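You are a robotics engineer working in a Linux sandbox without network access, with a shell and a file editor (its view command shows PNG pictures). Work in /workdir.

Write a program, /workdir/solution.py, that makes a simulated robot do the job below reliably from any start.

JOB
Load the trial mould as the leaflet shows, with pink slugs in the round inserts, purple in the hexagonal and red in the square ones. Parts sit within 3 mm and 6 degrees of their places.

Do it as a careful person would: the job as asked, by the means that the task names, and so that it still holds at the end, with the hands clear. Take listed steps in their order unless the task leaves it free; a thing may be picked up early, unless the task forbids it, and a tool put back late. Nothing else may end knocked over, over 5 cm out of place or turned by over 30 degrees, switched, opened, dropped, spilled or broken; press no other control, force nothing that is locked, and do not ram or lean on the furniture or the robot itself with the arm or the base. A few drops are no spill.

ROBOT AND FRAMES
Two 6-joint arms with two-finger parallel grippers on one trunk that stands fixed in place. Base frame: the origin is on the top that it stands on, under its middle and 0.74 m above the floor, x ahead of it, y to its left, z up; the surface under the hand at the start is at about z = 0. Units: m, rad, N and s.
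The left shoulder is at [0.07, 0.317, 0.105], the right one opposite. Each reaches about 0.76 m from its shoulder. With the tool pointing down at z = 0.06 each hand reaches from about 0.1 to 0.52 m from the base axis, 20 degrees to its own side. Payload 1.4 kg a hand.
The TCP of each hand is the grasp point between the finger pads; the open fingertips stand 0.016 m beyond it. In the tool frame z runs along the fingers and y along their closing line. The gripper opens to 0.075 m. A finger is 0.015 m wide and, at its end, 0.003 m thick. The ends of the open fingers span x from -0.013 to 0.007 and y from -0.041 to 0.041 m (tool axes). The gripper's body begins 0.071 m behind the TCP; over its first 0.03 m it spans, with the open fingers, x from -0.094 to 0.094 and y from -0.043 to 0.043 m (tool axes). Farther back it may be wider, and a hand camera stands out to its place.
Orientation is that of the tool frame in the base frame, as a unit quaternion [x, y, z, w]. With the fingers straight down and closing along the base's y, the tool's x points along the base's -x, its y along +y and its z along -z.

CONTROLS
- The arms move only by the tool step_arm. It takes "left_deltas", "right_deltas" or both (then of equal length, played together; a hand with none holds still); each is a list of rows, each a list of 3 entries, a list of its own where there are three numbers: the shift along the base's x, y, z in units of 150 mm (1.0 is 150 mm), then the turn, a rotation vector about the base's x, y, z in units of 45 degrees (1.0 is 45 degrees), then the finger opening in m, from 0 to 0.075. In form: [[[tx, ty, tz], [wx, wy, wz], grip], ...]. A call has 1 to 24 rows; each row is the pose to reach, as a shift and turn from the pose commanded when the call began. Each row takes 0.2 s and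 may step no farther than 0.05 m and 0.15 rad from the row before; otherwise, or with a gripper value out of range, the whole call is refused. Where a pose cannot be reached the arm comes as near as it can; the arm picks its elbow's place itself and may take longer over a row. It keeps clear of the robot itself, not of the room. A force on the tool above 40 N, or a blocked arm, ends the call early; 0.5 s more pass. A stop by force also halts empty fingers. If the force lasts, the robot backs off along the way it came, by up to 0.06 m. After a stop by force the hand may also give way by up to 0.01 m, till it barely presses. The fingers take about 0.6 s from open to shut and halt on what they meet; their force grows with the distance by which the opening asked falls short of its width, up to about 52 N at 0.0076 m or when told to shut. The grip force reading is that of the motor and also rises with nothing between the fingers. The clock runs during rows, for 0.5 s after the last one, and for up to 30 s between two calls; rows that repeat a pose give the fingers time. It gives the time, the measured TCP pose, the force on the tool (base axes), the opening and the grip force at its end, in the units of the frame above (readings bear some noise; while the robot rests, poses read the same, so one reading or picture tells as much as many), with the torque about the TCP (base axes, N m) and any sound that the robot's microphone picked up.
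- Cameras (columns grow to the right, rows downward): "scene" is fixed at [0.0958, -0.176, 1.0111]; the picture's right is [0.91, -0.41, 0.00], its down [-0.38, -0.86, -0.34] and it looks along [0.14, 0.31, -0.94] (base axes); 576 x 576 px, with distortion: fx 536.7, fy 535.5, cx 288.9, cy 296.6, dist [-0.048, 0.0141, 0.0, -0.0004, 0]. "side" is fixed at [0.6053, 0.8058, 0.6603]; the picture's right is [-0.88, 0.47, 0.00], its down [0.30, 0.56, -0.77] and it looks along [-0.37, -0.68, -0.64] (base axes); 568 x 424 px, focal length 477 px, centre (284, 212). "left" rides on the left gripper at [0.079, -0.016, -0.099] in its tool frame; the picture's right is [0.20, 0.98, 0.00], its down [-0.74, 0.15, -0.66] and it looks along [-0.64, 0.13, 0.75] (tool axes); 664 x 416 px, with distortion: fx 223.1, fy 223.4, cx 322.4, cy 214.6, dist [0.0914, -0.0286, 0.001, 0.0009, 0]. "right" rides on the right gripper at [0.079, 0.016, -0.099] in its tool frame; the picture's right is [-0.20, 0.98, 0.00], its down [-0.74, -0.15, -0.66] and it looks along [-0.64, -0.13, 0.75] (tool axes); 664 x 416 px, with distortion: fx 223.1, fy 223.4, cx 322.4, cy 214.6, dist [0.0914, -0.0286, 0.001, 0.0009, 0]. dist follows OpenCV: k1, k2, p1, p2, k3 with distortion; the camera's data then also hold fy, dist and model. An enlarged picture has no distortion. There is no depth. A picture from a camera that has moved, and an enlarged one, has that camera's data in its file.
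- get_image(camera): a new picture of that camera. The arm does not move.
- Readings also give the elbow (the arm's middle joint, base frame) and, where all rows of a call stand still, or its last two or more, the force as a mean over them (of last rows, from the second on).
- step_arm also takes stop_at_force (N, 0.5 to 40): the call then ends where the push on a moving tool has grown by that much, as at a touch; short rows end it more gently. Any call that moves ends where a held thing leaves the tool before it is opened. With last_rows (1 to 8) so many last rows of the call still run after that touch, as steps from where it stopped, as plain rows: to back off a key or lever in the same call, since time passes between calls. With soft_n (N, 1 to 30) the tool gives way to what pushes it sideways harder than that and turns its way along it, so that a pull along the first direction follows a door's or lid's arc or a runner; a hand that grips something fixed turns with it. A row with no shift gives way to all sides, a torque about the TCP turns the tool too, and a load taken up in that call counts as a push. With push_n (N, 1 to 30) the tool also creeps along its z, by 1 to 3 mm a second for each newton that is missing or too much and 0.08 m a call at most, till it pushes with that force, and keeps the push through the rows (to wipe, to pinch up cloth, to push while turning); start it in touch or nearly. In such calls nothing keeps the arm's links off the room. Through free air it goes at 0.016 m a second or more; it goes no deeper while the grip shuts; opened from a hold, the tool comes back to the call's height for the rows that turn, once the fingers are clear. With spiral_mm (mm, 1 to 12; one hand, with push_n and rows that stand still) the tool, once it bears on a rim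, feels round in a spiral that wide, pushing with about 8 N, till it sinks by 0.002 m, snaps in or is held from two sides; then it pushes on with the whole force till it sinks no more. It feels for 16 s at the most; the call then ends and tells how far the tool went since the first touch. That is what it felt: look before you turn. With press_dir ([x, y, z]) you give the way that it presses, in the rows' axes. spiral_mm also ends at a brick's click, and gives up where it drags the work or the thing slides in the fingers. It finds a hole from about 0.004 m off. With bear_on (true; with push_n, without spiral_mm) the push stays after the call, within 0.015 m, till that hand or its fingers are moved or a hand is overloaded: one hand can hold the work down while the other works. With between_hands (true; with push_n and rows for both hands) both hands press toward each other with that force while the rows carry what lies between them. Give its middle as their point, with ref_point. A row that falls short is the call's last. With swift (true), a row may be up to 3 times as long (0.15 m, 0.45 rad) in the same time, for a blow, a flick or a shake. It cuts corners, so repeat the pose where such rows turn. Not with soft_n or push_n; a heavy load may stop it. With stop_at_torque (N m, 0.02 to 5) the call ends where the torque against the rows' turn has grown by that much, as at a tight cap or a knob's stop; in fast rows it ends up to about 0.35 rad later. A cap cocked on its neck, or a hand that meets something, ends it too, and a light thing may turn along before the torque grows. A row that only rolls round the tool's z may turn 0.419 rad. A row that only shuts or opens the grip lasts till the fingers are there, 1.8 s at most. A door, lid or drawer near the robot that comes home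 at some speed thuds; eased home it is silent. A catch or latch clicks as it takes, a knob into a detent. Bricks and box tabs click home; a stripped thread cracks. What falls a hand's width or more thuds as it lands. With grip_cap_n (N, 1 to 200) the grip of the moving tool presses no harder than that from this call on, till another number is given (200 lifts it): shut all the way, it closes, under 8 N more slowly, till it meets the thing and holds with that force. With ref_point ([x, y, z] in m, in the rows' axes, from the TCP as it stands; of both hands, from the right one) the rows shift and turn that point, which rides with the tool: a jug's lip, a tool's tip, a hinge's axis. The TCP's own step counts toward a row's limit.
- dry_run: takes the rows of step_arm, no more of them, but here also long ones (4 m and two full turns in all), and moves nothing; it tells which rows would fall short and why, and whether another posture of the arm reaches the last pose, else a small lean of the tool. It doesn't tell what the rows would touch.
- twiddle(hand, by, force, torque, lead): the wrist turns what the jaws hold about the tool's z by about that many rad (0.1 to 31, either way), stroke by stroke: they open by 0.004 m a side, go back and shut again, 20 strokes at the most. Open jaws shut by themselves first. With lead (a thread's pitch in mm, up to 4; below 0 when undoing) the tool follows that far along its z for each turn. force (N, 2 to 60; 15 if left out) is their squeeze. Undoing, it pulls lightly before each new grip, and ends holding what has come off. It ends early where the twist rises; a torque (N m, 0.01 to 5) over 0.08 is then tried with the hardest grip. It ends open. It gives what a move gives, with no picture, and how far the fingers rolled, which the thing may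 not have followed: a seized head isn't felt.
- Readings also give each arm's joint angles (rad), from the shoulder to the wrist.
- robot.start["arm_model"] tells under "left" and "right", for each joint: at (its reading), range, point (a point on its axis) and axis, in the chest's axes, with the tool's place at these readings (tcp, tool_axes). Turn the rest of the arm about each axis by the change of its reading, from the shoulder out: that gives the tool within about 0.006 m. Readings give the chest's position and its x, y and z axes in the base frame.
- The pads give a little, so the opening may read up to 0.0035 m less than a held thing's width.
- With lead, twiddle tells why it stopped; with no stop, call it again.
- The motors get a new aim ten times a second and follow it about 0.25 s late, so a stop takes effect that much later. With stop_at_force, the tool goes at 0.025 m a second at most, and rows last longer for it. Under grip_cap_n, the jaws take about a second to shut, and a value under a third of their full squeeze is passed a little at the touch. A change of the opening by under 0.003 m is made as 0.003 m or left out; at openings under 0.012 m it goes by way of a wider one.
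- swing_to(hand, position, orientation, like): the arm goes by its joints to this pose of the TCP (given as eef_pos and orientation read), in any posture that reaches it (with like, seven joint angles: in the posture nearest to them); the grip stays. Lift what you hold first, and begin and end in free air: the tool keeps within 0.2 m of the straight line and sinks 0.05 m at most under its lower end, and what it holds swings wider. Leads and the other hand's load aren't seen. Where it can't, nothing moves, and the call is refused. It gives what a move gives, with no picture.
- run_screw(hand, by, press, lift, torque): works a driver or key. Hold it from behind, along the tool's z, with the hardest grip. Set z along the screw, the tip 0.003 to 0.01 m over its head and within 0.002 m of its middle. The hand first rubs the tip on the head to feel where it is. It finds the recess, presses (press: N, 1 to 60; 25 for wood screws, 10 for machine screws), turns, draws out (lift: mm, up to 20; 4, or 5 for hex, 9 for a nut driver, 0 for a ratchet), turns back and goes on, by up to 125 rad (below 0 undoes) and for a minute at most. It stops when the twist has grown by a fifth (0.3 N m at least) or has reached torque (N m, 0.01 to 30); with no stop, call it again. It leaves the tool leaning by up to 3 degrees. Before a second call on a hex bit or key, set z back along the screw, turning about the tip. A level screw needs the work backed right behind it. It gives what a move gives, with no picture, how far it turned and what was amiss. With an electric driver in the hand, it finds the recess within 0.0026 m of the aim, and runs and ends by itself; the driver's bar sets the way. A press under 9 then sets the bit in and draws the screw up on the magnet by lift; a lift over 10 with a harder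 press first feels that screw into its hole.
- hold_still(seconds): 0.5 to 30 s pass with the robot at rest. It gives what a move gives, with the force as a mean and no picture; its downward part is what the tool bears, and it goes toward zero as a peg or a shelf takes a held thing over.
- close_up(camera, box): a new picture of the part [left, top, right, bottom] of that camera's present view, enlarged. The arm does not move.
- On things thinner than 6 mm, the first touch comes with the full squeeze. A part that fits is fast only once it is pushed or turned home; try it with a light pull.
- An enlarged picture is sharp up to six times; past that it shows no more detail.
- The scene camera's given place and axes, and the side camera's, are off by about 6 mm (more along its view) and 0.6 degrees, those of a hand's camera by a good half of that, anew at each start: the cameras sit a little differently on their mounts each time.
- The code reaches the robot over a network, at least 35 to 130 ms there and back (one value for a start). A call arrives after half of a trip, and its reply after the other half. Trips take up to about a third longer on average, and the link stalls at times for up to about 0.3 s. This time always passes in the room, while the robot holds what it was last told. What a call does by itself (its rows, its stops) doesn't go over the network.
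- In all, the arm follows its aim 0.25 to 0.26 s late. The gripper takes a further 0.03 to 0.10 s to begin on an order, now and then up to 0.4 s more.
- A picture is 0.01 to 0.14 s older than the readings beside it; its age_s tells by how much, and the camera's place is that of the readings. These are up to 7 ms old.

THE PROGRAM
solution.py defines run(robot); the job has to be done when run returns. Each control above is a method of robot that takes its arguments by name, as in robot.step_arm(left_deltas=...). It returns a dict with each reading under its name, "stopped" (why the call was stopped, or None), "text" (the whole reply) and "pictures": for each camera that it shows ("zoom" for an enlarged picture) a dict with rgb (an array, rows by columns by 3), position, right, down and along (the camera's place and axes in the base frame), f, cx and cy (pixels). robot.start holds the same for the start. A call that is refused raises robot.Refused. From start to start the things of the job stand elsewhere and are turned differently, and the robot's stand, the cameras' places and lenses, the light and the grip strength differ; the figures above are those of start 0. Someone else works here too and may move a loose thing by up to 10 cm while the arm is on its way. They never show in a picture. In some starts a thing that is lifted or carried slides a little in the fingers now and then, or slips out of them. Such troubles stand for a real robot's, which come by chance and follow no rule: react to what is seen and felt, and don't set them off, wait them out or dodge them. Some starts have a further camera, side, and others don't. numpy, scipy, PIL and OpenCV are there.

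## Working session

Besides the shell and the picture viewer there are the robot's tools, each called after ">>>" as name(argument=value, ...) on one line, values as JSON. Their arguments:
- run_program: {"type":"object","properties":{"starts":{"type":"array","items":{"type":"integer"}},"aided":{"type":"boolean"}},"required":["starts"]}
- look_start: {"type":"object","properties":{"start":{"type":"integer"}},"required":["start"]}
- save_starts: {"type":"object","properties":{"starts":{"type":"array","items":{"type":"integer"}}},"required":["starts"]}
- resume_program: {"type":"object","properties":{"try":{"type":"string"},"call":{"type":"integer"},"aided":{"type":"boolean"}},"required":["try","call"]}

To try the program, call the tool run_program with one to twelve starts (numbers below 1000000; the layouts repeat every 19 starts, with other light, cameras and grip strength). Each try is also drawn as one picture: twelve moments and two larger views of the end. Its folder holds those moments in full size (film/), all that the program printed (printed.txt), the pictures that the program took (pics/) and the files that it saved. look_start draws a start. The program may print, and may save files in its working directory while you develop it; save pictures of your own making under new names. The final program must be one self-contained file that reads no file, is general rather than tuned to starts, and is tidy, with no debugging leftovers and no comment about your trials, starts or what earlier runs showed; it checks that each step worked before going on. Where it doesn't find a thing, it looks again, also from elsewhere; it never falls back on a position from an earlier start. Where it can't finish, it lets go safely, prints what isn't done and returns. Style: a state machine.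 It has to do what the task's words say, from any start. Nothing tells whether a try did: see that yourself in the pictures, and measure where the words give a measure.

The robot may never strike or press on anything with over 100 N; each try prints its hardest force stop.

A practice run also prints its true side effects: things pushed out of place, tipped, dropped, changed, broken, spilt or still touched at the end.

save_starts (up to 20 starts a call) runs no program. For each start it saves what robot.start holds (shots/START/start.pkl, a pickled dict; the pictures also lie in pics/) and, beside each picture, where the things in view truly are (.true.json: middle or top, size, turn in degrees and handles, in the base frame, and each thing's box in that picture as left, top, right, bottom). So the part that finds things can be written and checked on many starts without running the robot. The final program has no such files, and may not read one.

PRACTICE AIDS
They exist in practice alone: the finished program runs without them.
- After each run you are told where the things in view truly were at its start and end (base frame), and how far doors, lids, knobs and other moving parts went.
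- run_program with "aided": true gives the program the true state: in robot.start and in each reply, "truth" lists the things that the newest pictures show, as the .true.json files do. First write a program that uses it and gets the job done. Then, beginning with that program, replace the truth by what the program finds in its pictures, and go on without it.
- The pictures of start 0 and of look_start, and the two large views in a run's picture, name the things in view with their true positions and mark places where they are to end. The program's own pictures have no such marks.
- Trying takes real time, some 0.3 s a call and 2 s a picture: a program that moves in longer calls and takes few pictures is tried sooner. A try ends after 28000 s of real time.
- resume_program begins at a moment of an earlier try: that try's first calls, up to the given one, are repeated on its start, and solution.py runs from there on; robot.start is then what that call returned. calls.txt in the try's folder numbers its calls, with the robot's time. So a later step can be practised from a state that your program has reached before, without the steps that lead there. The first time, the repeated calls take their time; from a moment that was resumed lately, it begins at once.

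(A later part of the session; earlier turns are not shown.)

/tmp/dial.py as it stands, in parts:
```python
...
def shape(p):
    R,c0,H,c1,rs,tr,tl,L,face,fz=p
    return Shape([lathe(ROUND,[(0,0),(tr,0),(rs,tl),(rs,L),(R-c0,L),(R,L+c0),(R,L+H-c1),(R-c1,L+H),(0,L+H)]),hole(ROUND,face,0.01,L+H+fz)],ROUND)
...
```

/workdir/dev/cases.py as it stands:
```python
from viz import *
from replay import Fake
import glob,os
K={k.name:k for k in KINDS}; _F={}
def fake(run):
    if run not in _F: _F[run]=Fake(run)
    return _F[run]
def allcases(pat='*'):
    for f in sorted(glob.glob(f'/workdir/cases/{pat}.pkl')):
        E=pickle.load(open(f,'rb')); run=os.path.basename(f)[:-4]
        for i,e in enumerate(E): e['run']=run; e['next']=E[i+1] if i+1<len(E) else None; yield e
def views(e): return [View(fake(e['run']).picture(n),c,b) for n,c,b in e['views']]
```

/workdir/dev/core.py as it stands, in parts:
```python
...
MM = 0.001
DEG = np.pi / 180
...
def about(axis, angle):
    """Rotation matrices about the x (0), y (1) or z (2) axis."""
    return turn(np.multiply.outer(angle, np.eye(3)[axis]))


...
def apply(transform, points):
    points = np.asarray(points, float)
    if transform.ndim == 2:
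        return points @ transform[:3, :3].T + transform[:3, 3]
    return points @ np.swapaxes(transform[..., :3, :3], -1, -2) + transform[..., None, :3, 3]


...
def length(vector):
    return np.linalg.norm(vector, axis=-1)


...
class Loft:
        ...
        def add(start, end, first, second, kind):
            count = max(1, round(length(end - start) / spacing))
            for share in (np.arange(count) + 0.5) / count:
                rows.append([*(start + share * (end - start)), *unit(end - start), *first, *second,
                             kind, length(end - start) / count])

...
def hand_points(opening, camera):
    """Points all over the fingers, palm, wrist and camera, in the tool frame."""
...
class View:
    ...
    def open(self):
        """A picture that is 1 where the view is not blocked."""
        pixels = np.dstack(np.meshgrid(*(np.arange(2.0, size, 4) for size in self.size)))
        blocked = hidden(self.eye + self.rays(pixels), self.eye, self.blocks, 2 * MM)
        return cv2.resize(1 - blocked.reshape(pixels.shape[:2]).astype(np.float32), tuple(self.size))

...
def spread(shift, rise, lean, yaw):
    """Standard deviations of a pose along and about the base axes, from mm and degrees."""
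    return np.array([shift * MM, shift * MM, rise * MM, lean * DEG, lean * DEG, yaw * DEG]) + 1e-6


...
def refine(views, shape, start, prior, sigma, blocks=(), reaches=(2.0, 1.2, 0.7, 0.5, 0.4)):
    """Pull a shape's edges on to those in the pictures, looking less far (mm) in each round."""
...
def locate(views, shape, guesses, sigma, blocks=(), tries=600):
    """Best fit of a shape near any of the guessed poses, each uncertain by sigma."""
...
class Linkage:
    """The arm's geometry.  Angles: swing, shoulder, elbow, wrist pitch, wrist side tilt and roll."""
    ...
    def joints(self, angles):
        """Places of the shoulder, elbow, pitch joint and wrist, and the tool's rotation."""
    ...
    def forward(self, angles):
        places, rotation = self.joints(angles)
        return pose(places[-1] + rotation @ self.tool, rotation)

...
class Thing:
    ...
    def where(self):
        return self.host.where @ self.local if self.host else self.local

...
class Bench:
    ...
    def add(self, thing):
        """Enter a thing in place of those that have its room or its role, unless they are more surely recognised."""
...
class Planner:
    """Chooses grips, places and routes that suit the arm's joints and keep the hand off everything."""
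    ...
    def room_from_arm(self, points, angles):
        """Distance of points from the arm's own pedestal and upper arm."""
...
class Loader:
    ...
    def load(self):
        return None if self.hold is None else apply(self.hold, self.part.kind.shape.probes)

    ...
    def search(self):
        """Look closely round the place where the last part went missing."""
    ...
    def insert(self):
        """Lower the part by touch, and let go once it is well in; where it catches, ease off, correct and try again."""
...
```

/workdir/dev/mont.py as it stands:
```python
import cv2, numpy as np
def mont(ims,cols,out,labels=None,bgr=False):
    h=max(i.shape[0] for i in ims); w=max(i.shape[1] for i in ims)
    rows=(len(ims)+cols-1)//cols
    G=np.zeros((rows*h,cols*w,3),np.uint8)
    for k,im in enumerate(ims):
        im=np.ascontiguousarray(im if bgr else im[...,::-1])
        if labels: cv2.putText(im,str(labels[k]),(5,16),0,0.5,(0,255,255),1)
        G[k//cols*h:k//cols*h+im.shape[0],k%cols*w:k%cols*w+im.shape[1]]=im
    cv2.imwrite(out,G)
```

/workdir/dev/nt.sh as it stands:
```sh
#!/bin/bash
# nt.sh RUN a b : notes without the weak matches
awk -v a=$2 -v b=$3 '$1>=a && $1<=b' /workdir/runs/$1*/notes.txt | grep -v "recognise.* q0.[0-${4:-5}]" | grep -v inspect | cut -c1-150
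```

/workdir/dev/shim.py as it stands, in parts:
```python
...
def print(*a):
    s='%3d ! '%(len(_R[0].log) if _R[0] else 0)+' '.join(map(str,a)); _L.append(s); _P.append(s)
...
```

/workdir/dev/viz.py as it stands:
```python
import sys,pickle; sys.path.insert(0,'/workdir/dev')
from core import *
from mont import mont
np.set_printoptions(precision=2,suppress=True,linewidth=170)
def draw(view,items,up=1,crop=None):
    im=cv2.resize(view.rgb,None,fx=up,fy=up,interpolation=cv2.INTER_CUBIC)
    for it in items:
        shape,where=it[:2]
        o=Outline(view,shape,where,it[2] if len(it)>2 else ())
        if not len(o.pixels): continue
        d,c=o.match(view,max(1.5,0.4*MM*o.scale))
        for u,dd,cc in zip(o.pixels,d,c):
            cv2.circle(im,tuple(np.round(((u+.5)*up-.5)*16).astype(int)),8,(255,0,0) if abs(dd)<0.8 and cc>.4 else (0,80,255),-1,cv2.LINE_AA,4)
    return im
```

```bash
cd /workdir && cat > /tmp/map4.py <<'E'
import sys,glob,re; sys.path.insert(0,'/workdir/dev')
from viz import *
import collections
D=[];why=collections.Counter()
for f in glob.glob('/workdir/runs/*/map4.pkl'):
    out,model,chest=pickle.load(open(f,'rb')); L=Linkage(model['right'],chest); print(L.foot)
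    for az,lean,dirn,sw,op,rs,A,txt in out:
        if txt.startswith('REF'): why['ref']+=1; continue
        if 'every row' in txt: first=len(rs)+1; w='ok'
        else:
            m=re.search(r'\(row (\d+): ([^;]*)',txt); first=int(m[1]); w=m[2]
        why[w]+=1
        if first>1 and (w=='ok' or 'body' in w): D.append(dict(az=az,lean=lean,dirn=dirn,sw=sw,op=op,r=rs[first-2],w=w,A=A,first=first,L=L))
print(why); pickle.dump(D,open('/tmp/D4.pkl','wb'))
D.sort(key=lambda d:d['r'])
for d in D[:40]: print('r%.0f az%4.0f lean%3.0f dir%4.0f sw%4.0f op%.0f %s'%(d['r']*1e3,d['az']/DEG,d['lean']/DEG,d['dirn']/DEG,d['sw']/DEG,d['op']*1e3,d['w'][:12]),d['A'][d['first']-2])
print(np.percentile([d['r'] for d in D],[1,5,10,25,50,75]))
E
python /tmp/map4.py
```

```text
[ 0.06 -0.3   0.  ]
[ 0.06 -0.3   0.  ]
[ 0.06 -0.3   0.  ]
Counter({"the arm would meet the robot's body": 2045, 'joint 6 at its end (1 is at the shoulder)': 41, 'joint 4 at its end (1 is at the shoulder)': 8, 'ok': 6})
r49 az -21 lean 44 dir  48 sw   7 op32 ok [ 0.12  0.17  2.44  1.26 -0.24 -0.46]
r49 az   9 lean 53 dir  68 sw   0 op32 ok [ 0.87  0.26  2.44  1.31 -0.37 -0.9 ]
r49 az -25 lean 64 dir  79 sw  14 op44 ok [ 0.49  0.46  2.41  1.34 -0.41 -0.92]
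r49 az   2 lean 41 dir  62 sw  13 op32 ok [ 0.66  0.07  2.49  1.24 -0.28 -0.5 ]
r49 az -25 lean 64 dir  79 sw  14 op44 ok [ 0.49  0.46  2.41  1.34 -0.41 -0.92]
r49 az   2 lean 41 dir  62 sw  13 op32 ok [ 0.67  0.07  2.49  1.25 -0.28 -0.5 ]
r53 az -20 lean 38 dir  52 sw  -5 op44 the arm woul [ 0.1   0.02  2.48  1.25 -0.27 -0.61]
r53 az  18 lean 40 dir  49 sw -18 op44 the arm woul [ 0.7   0.04  2.47  1.28 -0.29 -0.8 ]
r53 az  -9 lean 48 dir  51 sw -17 op44 the arm woul [ 0.29  0.19  2.42  1.31 -0.32 -0.89]
r53 az  18 lean 40 dir  49 sw -18 op44 the arm woul [ 0.7   0.04  2.47  1.28 -0.29 -0.8 ]
r53 az  -9 lean 48 dir  51 sw -17 op44 the arm woul [ 0.3   0.19  2.42  1.31 -0.32 -0.89]
r53 az   9 lean 53 dir  68 sw   0 op32 the arm woul [ 0.86  0.27  2.43  1.31 -0.38 -0.89]
r57 az  11 lean 29 dir -14 sw -31 op44 the arm woul [-0.04 -0.05  2.48  1.22  0.   -0.29]
r57 az  26 lean 44 dir -48 sw  16 op32 the arm woul [0.05 0.14 2.43 1.29 0.3  0.79]
r57 az -28 lean 37 dir -35 sw  25 op44 the arm woul [-0.71  0.04  2.44  1.27  0.24  0.74]
r57 az  34 lean 42 dir -55 sw -49 op32 the arm woul [-0.09  0.16  2.45  1.23  0.18 -0.09]
r57 az -13 lean 28 dir   1 sw -27 op44 the arm woul [-0.32 -0.06  2.48  1.22 -0.06 -0.39]
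r57 az   5 lean 43 dir  62 sw -17 op32 the arm woul [ 0.62  0.05  2.47  1.3  -0.36 -0.95]
r57 az   1 lean 54 dir -78 sw   1 op32 the arm woul [-0.8   0.24  2.45  1.33  0.44  1.04]
r57 az -13 lean 28 dir   1 sw -27 op44 the arm woul [-0.32 -0.06  2.48  1.22 -0.06 -0.39]
r57 az   5 lean 43 dir  62 sw -17 op32 the arm woul [ 0.62  0.05  2.47  1.3  -0.36 -0.96]
r57 az   1 lean 54 dir -78 sw   1 op32 the arm woul [-0.8   0.24  2.45  1.33  0.44  1.04]
r61 az   2 lean 45 dir -60 sw  25 op32 the arm woul [-0.46  0.09  2.44  1.32  0.38  1.07]
r61 az  25 lean 28 dir  48 sw -15 op32 the arm woul [ 0.73 -0.16  2.5   1.23 -0.24 -0.61]
r61 az  39 lean 37 dir -22 sw -48 op32 the arm woul [ 0.31  0.12  2.42  1.25  0.01 -0.47]
r61 az  16 lean 36 dir -20 sw -23 op32 the arm woul [ 0.03  0.12  2.41  1.24  0.05 -0.13]
r61 az  11 lean 39 dir  23 sw -38 op44 the arm woul [ 0.26  0.09  2.41  1.29 -0.2  -0.81]
r61 az -30 lean 47 dir -61 sw  22 op44 the arm woul [-1.05  0.13  2.43  1.32  0.39  1.06]
r61 az  -3 lean 38 dir  -3 sw  46 op44 the arm woul [0.07 0.12 2.4  1.28 0.12 0.71]
r61 az  -2 lean 45 dir  91 sw   5 op44 the arm woul [ 0.84 -0.01  2.53  1.28 -0.47 -0.95]
r61 az  16 lean 36 dir -20 sw -23 op32 the arm woul [ 0.03  0.12  2.41  1.24  0.05 -0.13]
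r61 az  11 lean 39 dir  23 sw -38 op44 the arm woul [ 0.26  0.08  2.41  1.29 -0.2  -0.81]
r61 az -30 lean 47 dir -61 sw  22 op44 the arm woul [-1.05  0.13  2.43  1.32  0.39  1.06]
r61 az  -3 lean 38 dir  -3 sw  46 op44 the arm woul [0.07 0.12 2.4  1.28 0.12 0.71]
r61 az  -2 lean 45 dir  91 sw   5 op44 the arm woul [ 0.84 -0.01  2.53  1.28 -0.47 -0.95]
r65 az -15 lean 34 dir -39 sw -50 op32 the arm woul [-0.77  0.06  2.45  1.22  0.1  -0.33]
r65 az  42 lean 38 dir  21 sw -34 op32 the arm woul [ 0.79  0.11  2.39  1.28 -0.18 -0.72]
r65 az -25 lean 18 dir  15 sw -27 op32 the arm woul [-0.48 -0.27  2.52  1.19 -0.09 -0.44]
r65 az  25 lean 42 dir  52 sw  -8 op32 the arm woul [ 0.86  0.14  2.41  1.28 -0.31 -0.68]
r65 az -30 lean 28 dir  52 sw -23 op32 the arm woul [-0.23 -0.18  2.5   1.24 -0.28 -0.76]
[0.06 0.07 0.08 0.09 0.11 0.12]
```

```bash
cd /workdir && cat > /tmp/fit4.py <<'E'
import sys,glob,re; sys.path.insert(0,'/workdir/dev')
from viz import *
D=pickle.load(open('/tmp/D4.pkl','rb')); L=D[0]['L']
seen=set(); OK=[];BAD=[];OP=[]
for d in D:
    k=round(d['az'],6)
    if k in seen or d['w']=='ok' or d['first']<6: continue
    seen.add(k); OK.append(d['A'][d['first']-2]); BAD.append(d['A'][d['first']-1]); OP.append(d['op'])
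OK,BAD,OP=map(np.array,(OK,BAD,OP)); print(len(OK))
cam=np.array([.079,.016,-.099]); n=len(OK)
M=(OK+BAD)/2; T=L.forward(M)
B={o:hand_points(o,cam) for o in set(OP)}
P=np.array([apply(t,B[o]) for t,o in zip(T,OP)])
class H: linkage=L
Pl=Planner(H,None); r=Pl.room_from_arm(P,M)/MM
print('present model at boundary',np.percentile(r.min(1),[2,10,25,50,75,90,98]))
grp=np.r_[np.zeros(50),np.ones(12),2*np.ones(12),3*np.ones(P.shape[1]-74)].astype(int)
for g in range(4):
    m=grp[r.argmin(1)]==g; print(g,m.sum(),np.percentile(r.min(1)[m],[5,25,50,75,95]) if m.any() else '')
# scatter of hand points nearest, in the arm's plane
im=np.full((900,1500,3),255,np.uint8); col=[(255,0,0),(0,160,0),(0,0,255),(200,120,0)]
Q=np.array([apply(t,B[o]) for t,o in zip(L.forward(OK),OP)])
rel=Q-L.foot; rad=length(rel[...,:2]); 
for g in range(4):
    for a,z in zip(rad[:,grp==g].ravel(),rel[:,grp==g,2].ravel()):
        if a<0.15 and z<0.29: cv2.circle(im,(int(a*3000),int(880-z*3000)),1,col[g],-1)
for k in range(0,150,10): cv2.line(im,(k*3,0),(k*3,900),(200,200,200) if k%50 else (0,0,0),1)
for k in range(0,290,50): cv2.line(im,(0,880-k*3),(450,880-k*3),(0,0,0),1)
# top views for low and middle heights: base axes and swing axes
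for j,(lo,hi,sw) in enumerate(((0,.045,0),(0.045,.075,0),(0.075,.135,0),(0,.045,1),(0.045,.075,1),(0.075,.135,1))):
    c=np.array([560+340*(j%3),220+440*(j//3)])
    pts=np.einsum('nij,nkj->nki',about(2,-OK[:,0]*sw),rel)
    for g in range(4):
        p=pts[:,grp==g].reshape(-1,3); p=p[(p[:,2]>lo)&(p[:,2]<hi)&(length(p[:,:2])<.1)]
        for q in p: cv2.circle(im,tuple((c+q[:2]*(2000,-2000)).astype(int)),1,col[g],-1)
    cv2.circle(im,tuple(c),100,(0,0,0),1); cv2.circle(im,tuple(c),3,(0,0,0),-1)
cv2.imwrite('/workdir/pics/tmp.png',im[...,::-1])
pickle.dump((OK,BAD,OP),open('/tmp/B4.pkl','wb'))
E
python /tmp/fit4.py
```

```text
1028
present model at boundary [-23.49 -15.    -7.04  -0.19   7.92  18.49  31.61]
0 109 [-4.32  0.43  5.33  8.72 16.06]
1 0 
2 270 [-18.01  -8.65   0.06   7.52  17.02]
3 649 [-21.7   -8.11  -1.17   7.92  29.17]
```

View /workdir/pics/tmp.png

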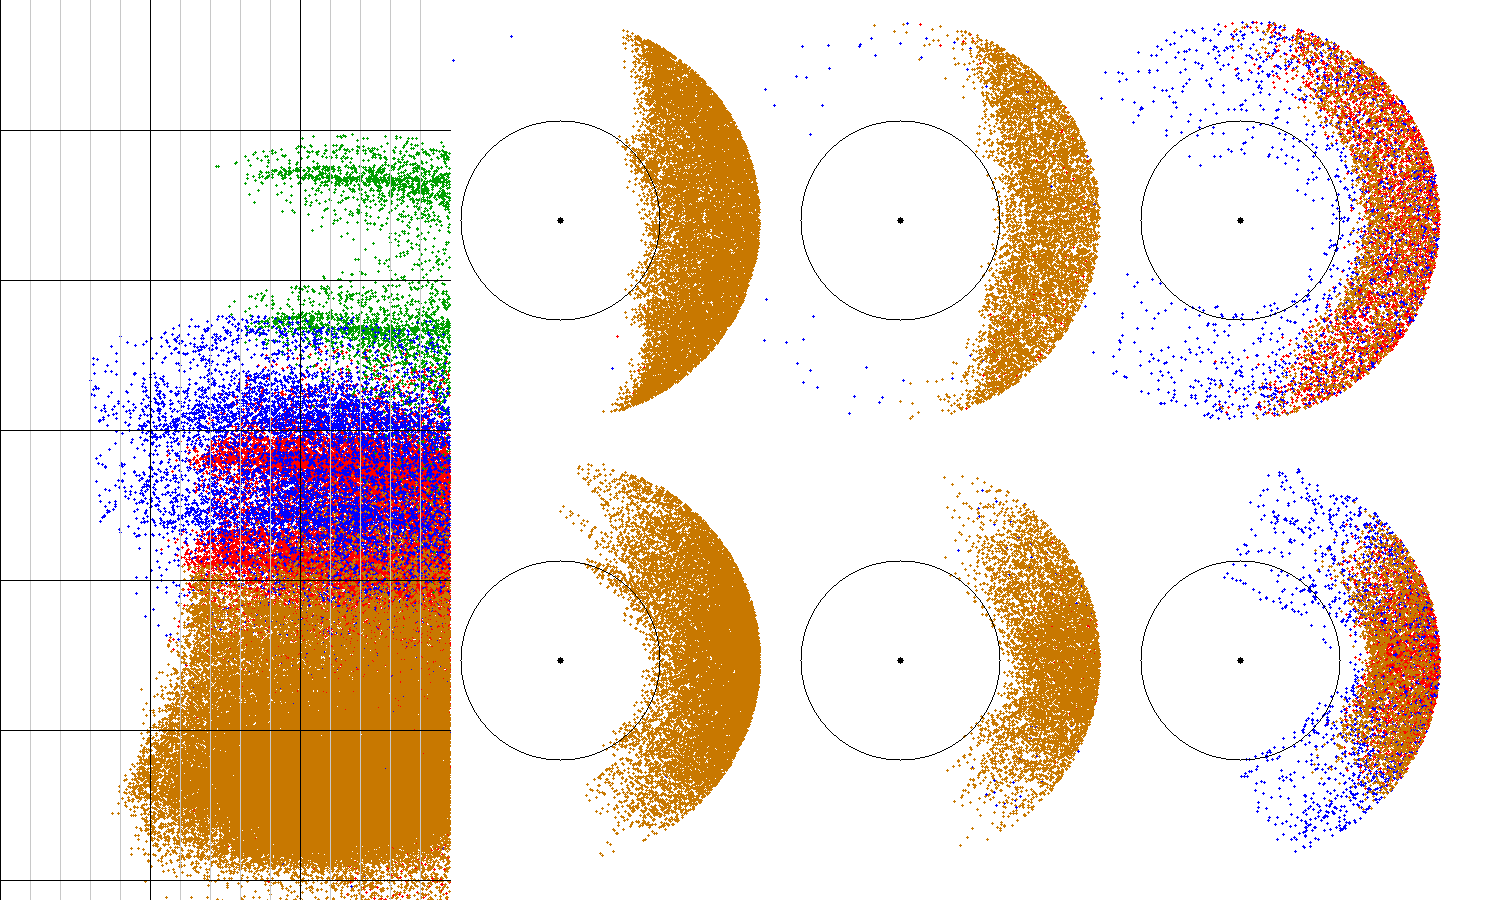

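```bash
cd /workdir && cat > /tmp/fit5.py <<'E'
import sys,glob,re; sys.path.insert(0,'/workdir/dev')
from viz import *
from scipy.optimize import least_squares
D=pickle.load(open('/tmp/D4.pkl','rb')); L=D[0]['L']
OK,BAD,OP=pickle.load(open('/tmp/B4.pkl','rb')); M=(OK+BAD)/2
X,Y,_,_=pickle.load(open('/tmp/map.pkl','rb')); i=np.where(Y)[0]; i=i[(i>0)&~Y[i-1]]
M2=(X[i]+X[i-1])/2; M=np.vstack([M,M2]); OP=np.r_[OP,np.full(len(M2),.04)]; n1=len(OK)
cam=np.array([.079,.016,-.099]); T=L.forward(M); B={o:hand_points(o,cam) for o in set(OP)}
P=np.array([apply(t,B[o]) for t,o in zip(T,OP)])-L.foot
grp=np.r_[np.zeros(50),np.ones(12),2*np.ones(12),3*np.ones(P.shape[1]-74)].astype(int)
(sh,el,*_),_=L.joints(M); sh=sh-L.foot; el=el-L.foot
def caps(a,b):
    off,ax=P-a[:,None],(b-a)[:,None]; s=np.clip((off*ax).sum(-1)/(ax*ax).sum(-1),0,1); return length(off-s[...,None]*ax)
z=np.zeros_like(sh)
def parts(x,use):
    x=x*MM; infl=np.array([x[6],0,x[7],0])[grp]*('i' in use)
    out=[caps(z+[0,0,x[8]*('l' in use)],z+[0,0,x[0]])-x[1],caps(sh,el)-x[2]]
    if 'p' in use: out.append(np.max([np.abs(P[...,0])-x[3],np.abs(P[...,1])-x[4],P[...,2]-x[5]],0))
    if 's' in use: out.append(length(P-sh[:,None]-[0,0,x[10]])-x[9])
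    return np.array(out)-infl
for use,x0 in (('',[90,67,24]),('p',[90,60,24]),('pi',[90,60,24]),('ps',[60,45,24]),('psi',[60,45,24]),('pl',[100,60,24]),('pli',[100,60,24])):
    x0=np.r_[x0,45,110,30,0,0,70 if 'l' in use else 0,45,0].astype(float)
    f=lambda x: parts(x,use).min((0,2))/MM
    r=least_squares(f,x0,loss='soft_l1',f_scale=3,diff_step=None,max_nfev=25); e=f(r.x)
    print(use,r.x.round(0),np.percentile(e[:n1],[2,10,25,50,75,90,98]).round(0),np.percentile(e[n1:],[2,10,50,90,98]).round(0),np.bincount(parts(r.x,use).min(2).argmin(0)),flush=True)
E
python /tmp/fit5.py
```

```text
 [ 87.  67.  28.  45. 110.  30.   0.   0.   0.  45.   0.] [-24. -15.  -7.  -1.   7.  18.  31.] [-14.  -8.   1.   8.  21.] [1189  255]
p [94. 63. 27. 47. 94. 30.  0.  0.  0. 45.  0.] [-20. -13.  -6.  -1.   3.   8.  12.] [-12.  -6.   3.   8.  12.] [855 196 393]
pi [142.  37.  47.  45.  97.  29.   2. -18.   0.  45.   0.] [-9. -6. -3.  0.  3.  6. 11.] [-11.  -7.  -0.   7.  13.] [  2 982 460]
ps [60. 33. 27. 43. 96. 32. 10. 20.  0. 48. -6.] [-11.  -6.  -3.  -0.   3.   7.  10.] [-10.  -6.   0.   6.  11.] [  0 215 425 804]
psi [     60.      42.      36.      45.      97.      29.       2.      -9. -268827.      47.      -1.] [-9. -6. -3. -0.  3.  6. 10.] [-10.  -6.   0.   7.  12.] [  7 266 452 719]
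pl [ 89.  66.  27.  43. 104.  28.   0.  -0.  89.  45.   0.] [-15.  -7.  -4.  -1.   3.   7.  11.] [-11.  -6.   1.   7.  11.] [843 214 387]
pli [100.  66.  43.  44. 102.  28.   2. -16. 102.  45.   0.] [-9. -6. -3. -0.  3.  6. 11.] [-10.  -7.   0.   7.  13.] [768 265 411]
```

```bash
cd /workdir && (UPTO=230 python dev/cap.py 023_start304 & UPTO=330 python dev/cap.py 023_start301; wait) 2>&1 | tail -3; dev/nt.sh 023_start301 176 230;  dev/nt.sh 023_start301 305 345; dev/nt.sh 023_start302 360 460 4
```

```text
023_start304 129 230 861
023_start301 189 330 621
176  hold square insert q0.92 s0.63 c0.00 at(300 -66 87.5|0.5) d(-0.3 0.4 0.3|0.3 -0.3)
178 ALIGN square insert t=568
180  hold square insert q0.93 s0.63 c0.00 at(306 -342 91.6|0.5) d(0.0 0.0 -0.1|0.1 -0.0)
180  sight mould q0.73 s0.60 c0.00 at(277 -294 -0.1|0.6) d(0.4 0.0 -0.1|0.6 0.4)
180  miss 17.9146
183  hold square insert q0.92 s0.63 c0.00 at(309 -343 34.4|0.6) d(-0.2 0.1 0.1|0.2 0.1)
183  sight mould q0.78 s0.64 c0.00 at(277 -295 -0.1|0.3) d(-0.4 -0.6 -0.1|0.3 -0.3)
183  miss 0.9646
184 INSERT square insert t=577
185  left 0.8508 0.3727 2.5352
187 CHECK square insert t=580
188  check square insert q0.72 s0.74 c0.00 at(305 -342 18.4|2.0) d(-3.1 1.1 4.6|2.2 -0.2)
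188 ! CHECK: the square insert is not in its place
188 RECOVER square insert t=581
189 REVIEW  t=582
192  sight mould q0.72 s0.82 c0.00 at(276 -294 0.0|0.1) d(-1.2 0.3 0.1|0.1 0.0)
200  sight mould q0.74 s0.83 c0.00 at(277 -294 -0.2|0.3) d(0.7 0.5 -0.2|0.2 0.2)
206  sight mould q0.74 s0.78 c0.00 at(276 -294 -0.1|0.3) d(-0.9 -0.4 0.1|0.1 -0.5)
209 CHOOSE  t=603
211  plan seatings 0 10.0 8.0466
211 PICK square insert t=604
213  pick square insert q0.88 s0.61 c0.98 at(308 -343 14.2|0.2) d(3.0 -1.2 -4.2|2.2 0.2)
213 CHOOSE  t=646
215  plan seatings 0 5.0 4.7205
215 PICK hexagonal insert t=651
217  pick hexagonal insert q0.85 s0.87 c0.72 at(258 -138 0.6|0.3) d(-1.3 2.1 0.1|0.2 0.4)
219  pick hexagonal insert q0.86 s0.86 c0.64 at(258 -137 0.7|0.3) d(-0.5 0.6 0.1|0.1 0.2)
221  grip hexagonal insert 0.0298
222 CARRY hexagonal insert t=690
223  hold hexagonal insert q0.75 s0.66 c0.00 at(258 -137 88.8|0.3) d(0.2 0.0 0.3|0.2 0.0)
225 ALIGN hexagonal insert t=694
227  hold hexagonal insert q0.80 s0.66 c0.00 at(249 -297 90.2|0.4) d(0.0 -0.0 -0.0|0.0 0.0)
227  sight mould q0.76 s0.69 c0.00 at(276 -294 0.1|0.2) d(0.7 0.5 0.1|0.2 0.3)
227  miss 17.2364
230  hold hexagonal insert q0.79 s0.66 c0.00 at(247 -296 34.4|0.3) d(-0.1 0.1 0.0|0.1 -0.0)
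230  sight mould q0.73 s0.64 c0.00 at(276 -295 -0.3|0.2) d(-0.2 -0.9 -0.3|0.2 -0.2)
230  miss 1.5192
305  hold red slug q0.91 s0.49 c0.00 at(251 -346 48.6|0.1) d(-0.3 0.1 0.2|0.2 0.1)
305  sight mould q0.71 s0.74 c0.00 at(277 -295 0.2|0.1) d(-0.1 0.2 0.2|0.1 0.1)
305  miss 0.9647
306 INSERT red slug t=831
307  left 0.7865 0.547 4.0
309 CHECK red slug t=835
310  check red slug q0.84 s0.52 c0.00 at(252 -346 30.6|0.3) d(-0.1 -0.2 0.5|0.3 0.1)
310 CHOOSE  t=836
312  plan seatings 0 10.0 9.9766
312 PICK pink slug t=838
314  pick pink slug q0.85 s0.83 c1.00 at(215 -624 6.1|0.4) d(2.4 -1.1 2.8|0.4 0.0)
316  pick pink slug q0.86 s0.82 c1.00 at(215 -623 5.6|0.4) d(0.1 0.4 -0.4|0.0 -0.7)
318  grip pink slug 0.0166
319 CARRY pink slug t=849
320  hold pink slug q0.90 s0.44 c0.00 at(216 -625 90.0|0.6) d(2.3 -1.3 2.7|0.4 0.0)
320 SET_DOWN pink slug t=850
327 CHECK pink slug t=867
328  check pink slug q0.89 s0.83 c0.00 at(159 -11 2.6|0.6) d(-0.0 1.6 0.8|0.4 0.1)
328 CHOOSE  t=870
330  plan seatings 0 10.0 9.8207
330 PICK purple slug t=872
333  pick purple slug q0.87 s0.82 c0.95 at(246 -557 5.1|0.3) d(1.6 -0.3 2.2|0.5 -0.2)
335  pick purple slug q0.91 s0.82 c0.96 at(246 -557 5.0|0.3) d(-0.2 0.0 -0.1|0.0 -0.1)
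337  grip purple slug 0.0166
338 CARRY purple slug t=886
339  hold purple slug q0.95 s0.50 c0.00 at(246 -556 88.9|0.5) d(1.4 0.4 0.4|0.1 0.3)
341 ALIGN purple slug t=892
343  hold purple slug q0.95 s0.50 c0.00 at(305 -293 90.9|0.1) d(0.1 -0.0 -0.1|0.0 0.2)
343  sight mould q0.71 s0.73 c0.00 at(277 -295 0.0|0.1) d(0.5 -0.1 0.0|0.1 -0.1)
343  miss 13.1763
360  plan seatings 0 10.0 9.7944
360 PICK pink slug t=847
362  pick pink slug q0.86 s0.83 c1.00 at(199 -476 4.8|0.1) d(-2.1 -0.2 1.0|0.1 -0.2)
364  pick pink slug q0.30 s0.68 c0.00 at(205 -470 18.5|67.2) d(6.1 6.6 13.7|67.1 0.4)
364 ! PICK: the pink slug is not where it was
364 RECOVER pink slug t=854
365 REVIEW  t=855
368  sight mould q0.72 s0.85 c0.00 at(262 -284 0.3|0.2) d(-0.9 -0.5 0.3|0.2 -0.2)
382  sight mould q0.73 s0.87 c0.00 at(263 -284 0.2|0.2) d(0.4 0.1 -0.1|0.1 0.3)
385 CHOOSE  t=875
385 SEARCH pink slug t=875
390  recognise pink slug q0.88 s0.81 c1.00 at(175 -529 5.0|0.2)
390  echoes 0
390 CHOOSE  t=884
392  plan seatings 0 10.0 9.9161
392 PICK pink slug t=885
394  pick pink slug q0.88 s0.82 c1.00 at(176 -530 5.3|0.2) d(0.2 -1.3 0.3|0.2 -0.1)
396  pick pink slug q0.90 s0.82 c1.00 at(176 -530 4.7|0.3) d(0.0 0.3 -0.5|0.0 -0.0)
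401  grip pink slug 0.0169
402 CARRY pink slug t=898
403  hold pink slug q0.93 s0.49 c0.00 at(174 -530 86.6|0.3) d(-0.7 0.2 1.0|0.2 -0.0)
405 ALIGN pink slug t=904
407  hold pink slug q0.92 s0.48 c0.00 at(234 -236 91.6|0.2) d(-0.1 0.0 0.1|0.1 -0.2)
407  sight mould q0.73 s0.81 c0.00 at(264 -283 0.1|0.1) d(0.9 0.4 0.1|0.1 -0.3)
407  miss 13.4576
410  hold pink slug q0.92 s0.49 c0.00 at(229 -235 47.1|0.3) d(-0.1 0.0 0.1|0.1 0.0)
410  sight mould q0.74 s0.74 c0.00 at(264 -283 -0.2|0.1) d(-0.3 -0.1 -0.2|0.1 -0.1)
410  miss 2.9486
413  hold pink slug q0.92 s0.48 c0.00 at(233 -235 46.0|0.1) d(0.0 0.0 -0.0|0.0 0.0)
413  sight mould q0.71 s0.75 c0.00 at(264 -283 0.0|0.2) d(0.1 0.1 0.0|0.2 -0.1)
413  miss 0.6719
413 INSERT pink slug t=915
414  left 0.2509 0.8437 4.0
416 CHECK pink slug t=917
417  check pink slug q0.83 s0.51 c0.00 at(233 -236 30.5|0.4) d(0.2 -0.4 0.3|0.3 0.1)
417 CHOOSE  t=918
419  plan seatings 0 5.0 4.798
419 PICK purple slug t=920
421  pick purple slug q0.88 s0.81 c0.88 at(153 -497 4.8|0.2) d(-2.5 0.5 0.9|0.2 0.3)
423  pick purple slug q0.90 s0.81 c0.92 at(153 -497 4.8|0.2) d(-0.6 -0.3 0.0|0.1 0.2)
426  grip purple slug 0.0167
427 CARRY purple slug t=931
428  hold purple slug q0.94 s0.48 c0.00 at(153 -498 86.6|0.3) d(-0.6 0.5 0.2|0.3 -0.2)
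430 ALIGN purple slug t=936
432  hold purple slug q0.93 s0.48 c0.00 at(238 -284 90.6|0.3) d(-0.0 0.0 0.0|0.0 -0.2)
432  sight mould q0.71 s0.78 c0.00 at(263 -284 0.0|0.2) d(-0.8 -0.3 0.0|0.2 0.3)
432  miss 13.3874
435  hold purple slug q0.95 s0.48 c0.00 at(233 -286 46.7|0.1) d(0.0 -0.0 -0.0|0.1 -0.1)
435  sight mould q0.73 s0.73 c0.00 at(263 -284 -0.2|0.1) d(0.5 -0.4 -0.2|0.1 -0.1)
435  miss 2.5731
438  hold purple slug q0.95 s0.48 c0.00 at(235 -286 46.2|0.5) d(-0.0 0.0 -0.0|0.0 -0.1)
438  sight mould q0.72 s0.73 c0.00 at(263 -284 -0.2|0.2) d(0.0 0.1 -0.2|0.2 0.1)
438  miss 0.3705
438 INSERT purple slug t=948
439  left -0.1996 0.9643 4.0
441 CHECK purple slug t=951
442  check purple slug q0.88 s0.52 c0.00 at(235 -287 30.3|0.3) d(-0.8 -0.4 0.5|0.2 0.1)
442 CHOOSE  t=952
442 SURVEY  t=952
445  recognise lid q0.78 s0.85 c0.79 at(450 -537 -0.2|0.1)
445  echoes 0.0
445  recognise tray q0.85 s0.43 c0.99 at(199 -540 0.4|0.5)
449  recognise guide pin q0.54 s0.30 c0.90 at(441 -522 16.7|90.0)
453  recognise tray q0.78 s0.90 c1.00 at(200 -542 -2.8|0.1)
453  echoes 0.0
458  recognise tray q0.81 s0.77 c1.00 at(200 -540 -2.3|0.6)
458  echoes 0.0
```

```bash
cd /workdir && cat > /tmp/v3.py <<'E'
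import sys; sys.path.insert(0,'/workdir/dev'); sys.path.insert(0,'/tmp')
from cases import *
import core
ims=[]
E=list(allcases('023_start301'))
for e in E:
    if e['tag']=='check' and e['n']==188:
        v=views(e)[0]; k=K[e['kind']]; m=[t for t in e['things'] if t[0]=='mould'][0][1]
        seat=min((m@s for s in k.seats),key=lambda w:length(w[:3,3]-e['where'][:3,3])); print(len(e['guesses']),e['sigma'])
        f=locate([v],k.shape,[seat],spread(2,2,3,3),e['blocks']); print(f.quality,f.merit,(f.where-seat)[:3,3]/MM)
        g=refine([v],k.shape,seat,seat,spread(2,2,3,3),e['blocks']); print(g.quality,g.merit,(g.where-seat)[:3,3]/MM)
        ims+=[draw(v,[(k.shape,w,e['blocks'])],1.5) for w in (e['where'],g.where)]
for e in allcases('023_start304'):
    if e['n'] in (203,210) and e['tag'] in('recognise','pick'):
        v=views(e)[0]; k=K[e['kind']]; print(e['n'],len(e['guesses']),e['q'],e['seen'])
        up=[g for g in e['guesses'] if g[2,2]>.99]
        f=locate([v],k.shape,up,spread(6,2,.7,7),e['blocks']); print(' upright',f.quality,f.merit,f.extent,f.where[:3,3]/MM)
        g=locate([v],k.shape,e['guesses'],e['sigma'],e['blocks']); print(' all',g.quality,g.merit,g.extent)
        ims+=[draw(v,[(k.shape,w,e['blocks'])],1.5) for w in (e['where'],f.where)]
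mont(ims,2,'/workdir/pics/tmp.png')
E
python /tmp/v3.py
```

```text
1 [0.   0.   0.   0.05 0.05 0.05]
0.7242038712371152 0.08419360973395246 [-3.13  1.13  4.63]
0.7409843919394934 0.08585297217907267 [1.01 0.9  1.05]
203 216 0.8932898992920582 0.6106408074922395
 upright 0.8455342870093 0.10028470424058535 0.18382841670751984 [155.9  294.44   0.56]
 all 0.8932898992920582 0.09671959144477904 0.16302248118531848
210 70 0.7635540296084254 0.7840126212015787
 upright 0.7109859942669698 0.07772742112082127 0.1891242577729566 [154.65 255.53   0.2 ]
 all 0.7635540296084254 0.08675299035353394 0.18714752717566957
```

View /workdir/pics/tmp.png

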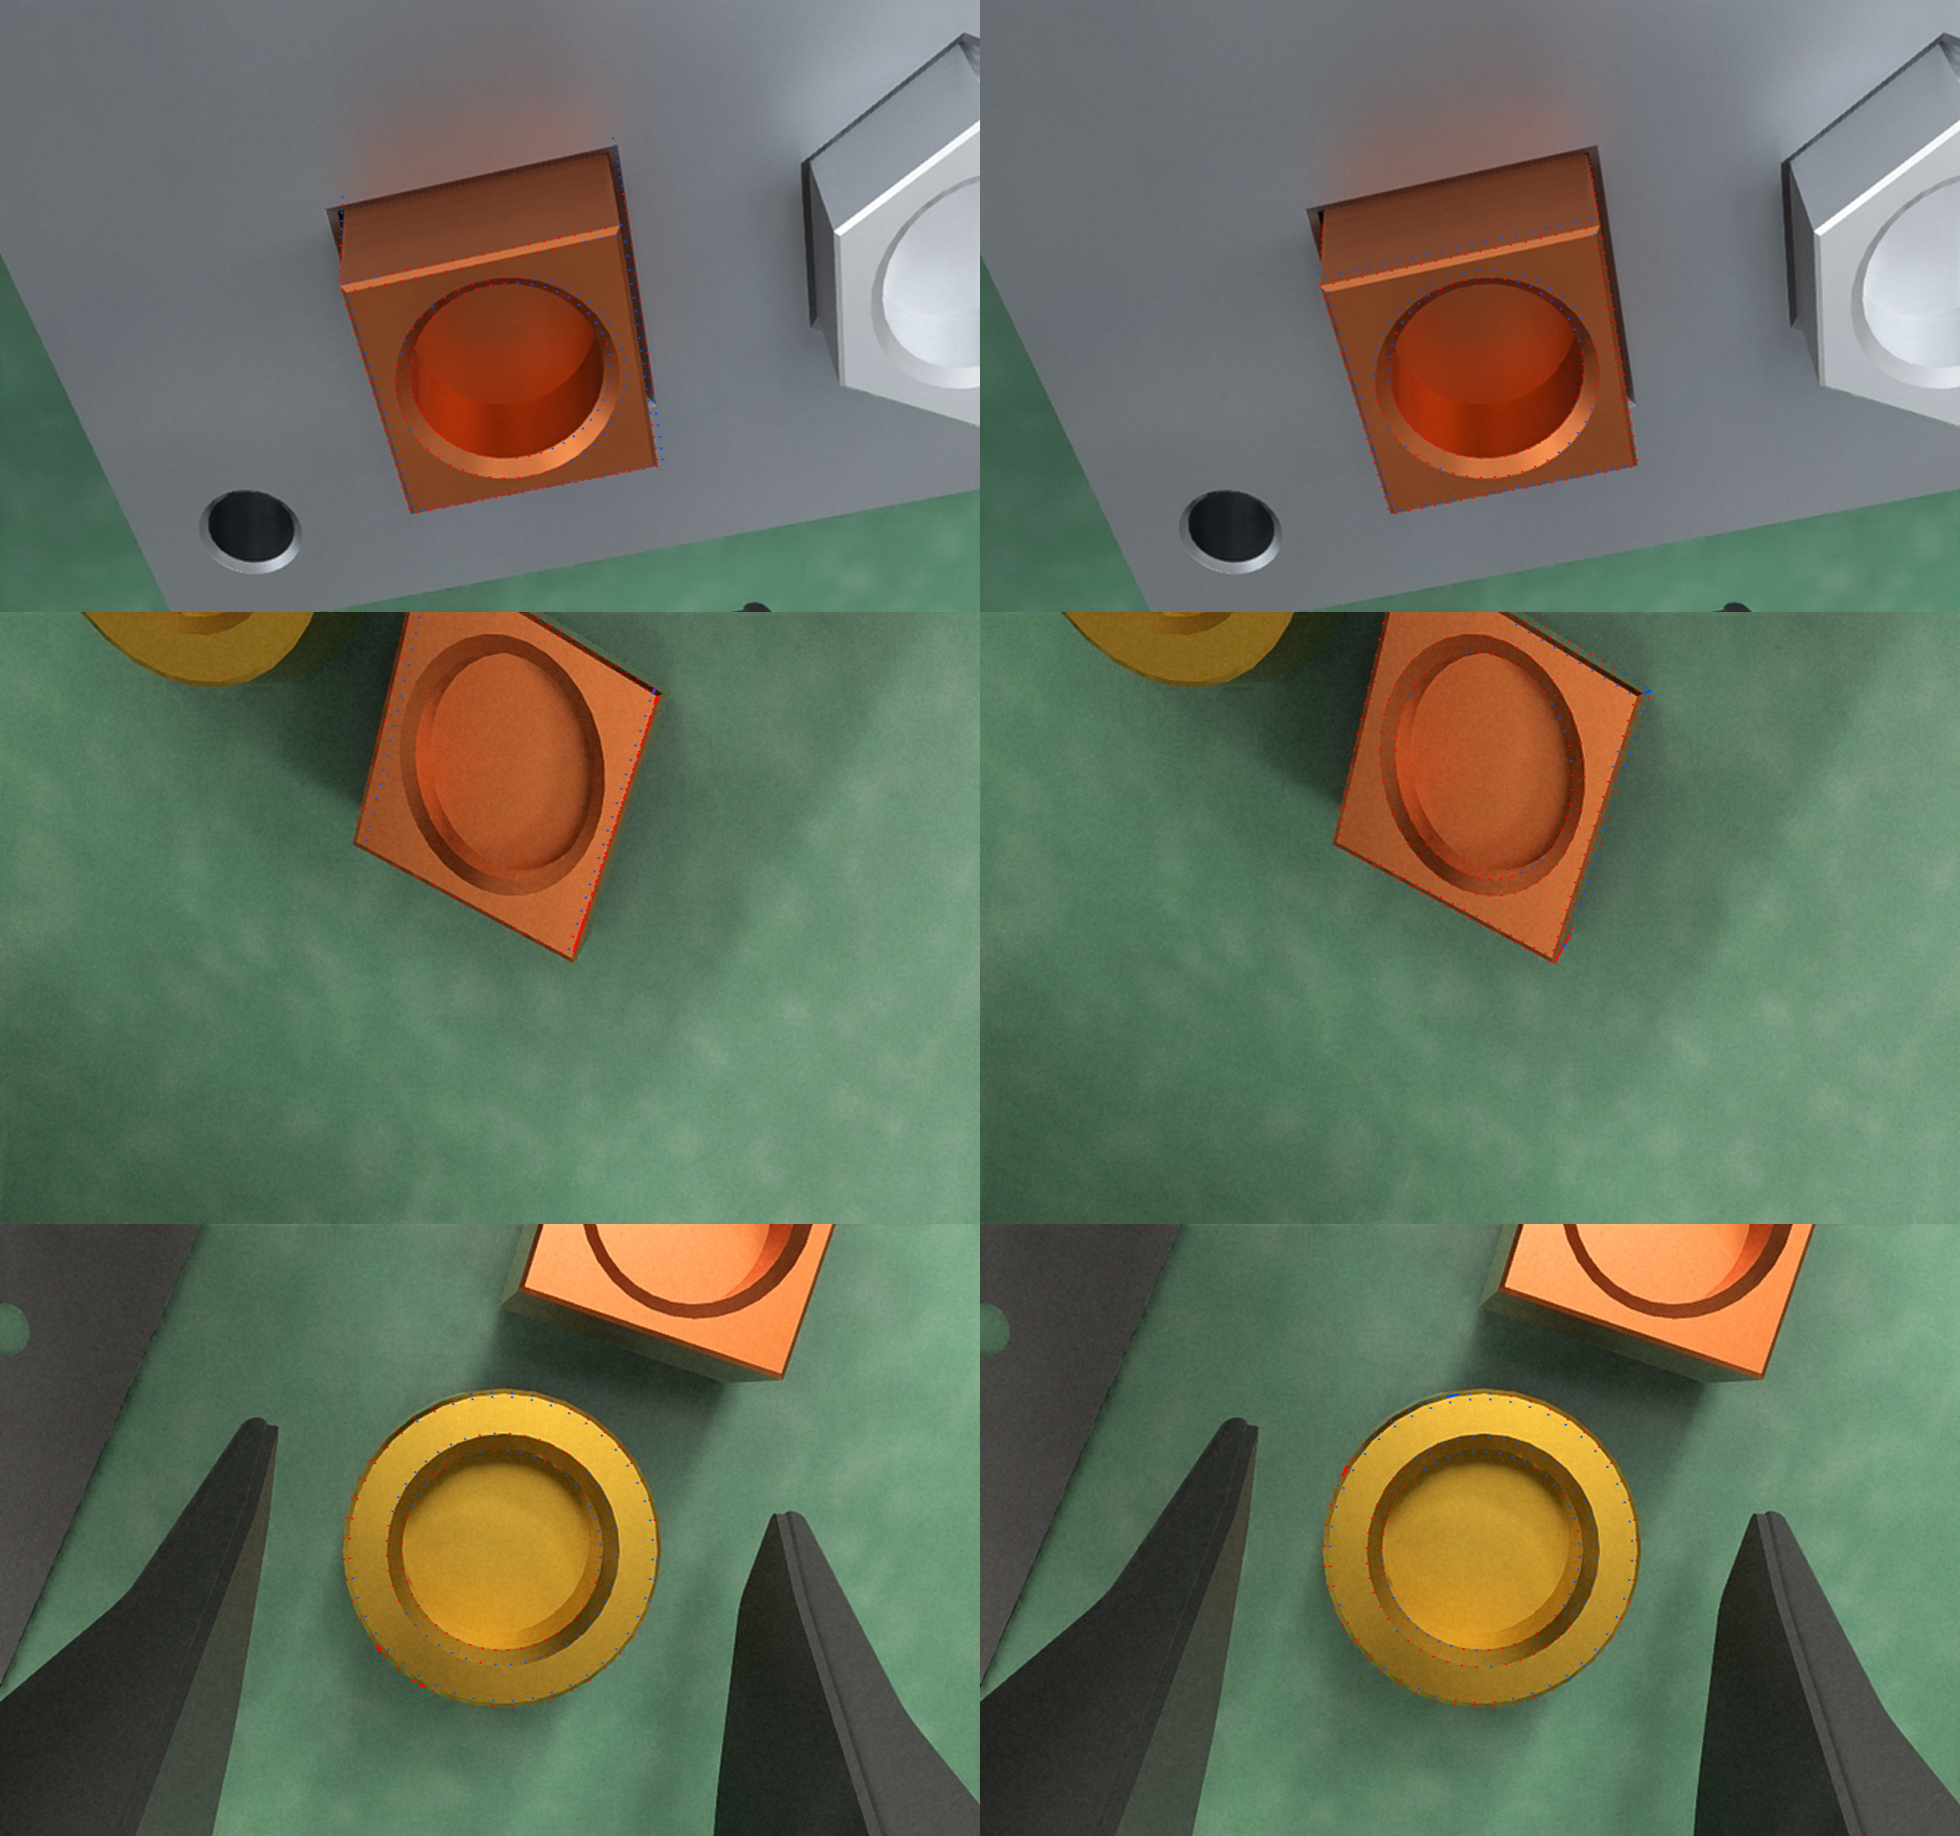

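```bash
cd /workdir && awk '$1>=188 && $1<=210' runs/023_start301/notes.txt | grep "square"; awk '$1>=210 && $1<=230' runs/022_start132/notes.txt | grep "square"; cat dev/src/a_geom.py | sed -n 1,107p
```

```text
188  check square insert q0.72 s0.74 c0.00 at(305 -342 18.4|2.0) d(-3.1 1.1 4.6|2.2 -0.2)
188 ! CHECK: the square insert is not in its place
188 RECOVER square insert t=581
197  inspect square insert q0.42 s0.61 c0.00 at(249 -340 14.5|4.6) d(-2.6 6.5 0.6|4.5 1.3)
203  inspect square insert q0.41 s0.74 c0.00 at(245 -346 16.0|4.0) d(-6.7 -0.1 2.5|4.3 -0.6)
209  inspect square insert q0.43 s0.60 c0.00 at(248 -342 12.6|4.2) d(-3.3 4.4 -1.1|4.4 -0.7)
210  check square insert q0.74 s0.63 c0.00 at(282 -405 16.9|1.5) d(-2.4 -0.7 2.9|1.5 -0.9)
210 ! CHECK: the square insert is not in its place
210 RECOVER square insert t=449
219  inspect square insert q0.50 s0.60 c0.00 at(224 -398 11.1|0.6) d(-3.2 5.5 -3.0|0.8 0.3)
224  inspect square insert q0.48 s0.60 c0.00 at(223 -402 11.8|0.5) d(-4.3 2.3 -2.3|0.3 -0.1)
229  inspect square insert q0.28 s0.70 c0.00 at(227 -401 12.1|0.4) d(-1.3 3.0 -1.5|0.3 -0.1)
"""Load the trial mould: inserts, slugs, guide pins, lid and thermometer, in the leaflet's order.

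One arm does the job, guided by its hand camera.  Every part is a small edge model that is fitted
to the pictures.  Views of the mould calibrate the arm; each held part is then measured in the
fingers, steered over its hole, lowered by touch, let go and checked by sight.
"""
from copy import copy
from dataclasses import dataclass, field, replace
from enum import Enum, auto
from functools import cached_property

import cv2
import numpy as np
from scipy.optimize import least_squares
from scipy.spatial import ConvexHull
from scipy.spatial.transform import Rotation

MM = 0.001
DEG = np.pi / 180
UP = np.array([0.0, 0.0, 1.0])
DOWN = np.diag([-1.0, 1.0, -1.0])


# ---------------------------------------------------------------------------- poses

def turn(vector):
    """Rotation matrices from rotation vectors."""
    vector = np.asarray(vector, float)
    return Rotation.from_rotvec(vector.reshape(-1, 3)).as_matrix().reshape(vector.shape[:-1] + (3, 3))


def about(axis, angle):
    """Rotation matrices about the x (0), y (1) or z (2) axis."""
    return turn(np.multiply.outer(angle, np.eye(3)[axis]))


def rotvec(matrix):
    return Rotation.from_matrix(matrix[..., :3, :3]).as_rotvec()


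def pose(position=(0, 0, 0), rotation=np.eye(3)):
    """Homogeneous transforms; both arguments may be stacks."""
    position = np.asarray(position, float)
    result = np.zeros(np.broadcast_shapes(position.shape[:-1], rotation.shape[:-2]) + (4, 4))
    result[..., :3, :3], result[..., :3, 3], result[..., 3, 3] = rotation, position, 1
    return result


def flat_pose(x, y, z=0.0, yaw=0.0):
    return pose((x, y, z), about(2, yaw))


def inverse(transform):
    return np.linalg.inv(transform)


def apply(transform, points):
    points = np.asarray(points, float)
    if transform.ndim == 2:
        return points @ transform[:3, :3].T + transform[:3, 3]
    return points @ np.swapaxes(transform[..., :3, :3], -1, -2) + transform[..., None, :3, 3]


def shifted(transform, shift):
    return pose(shift) @ transform


def raised(transform, height):
    return shifted(transform, np.multiply.outer(height, UP))


def nudged(transform, step, pivot):
    """The transform after a small shift and turn about a pivot, all in its own axes."""
    rotation = turn(step[..., 3:])
    return transform @ pose(step[..., :3] + pivot - rotation @ pivot, rotation)


def step_between(start, end, pivot):
    """The step with which nudged() leads from one transform to the other."""
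    change = inverse(start) @ end
    return np.concatenate([change[..., :3, :3] @ pivot + change[..., :3, 3] - pivot, rotvec(change)], -1)


def yaw_of(transform):
    return np.arctan2(transform[..., 1, 0], transform[..., 0, 0])


def lean_of(transform):
    return np.arccos(np.clip(transform[2, 2], -1, 1))


def levelled(transform, z):
    return flat_pose(transform[0, 3], transform[1, 3], z, yaw_of(transform))


def wrap(angle, period=2 * np.pi):
    return (angle + period / 2) % period - period / 2


def unit(vector):
    return vector / np.maximum(np.linalg.norm(vector, axis=-1, keepdims=True), 1e-12)


def length(vector):
    return np.linalg.norm(vector, axis=-1)
```

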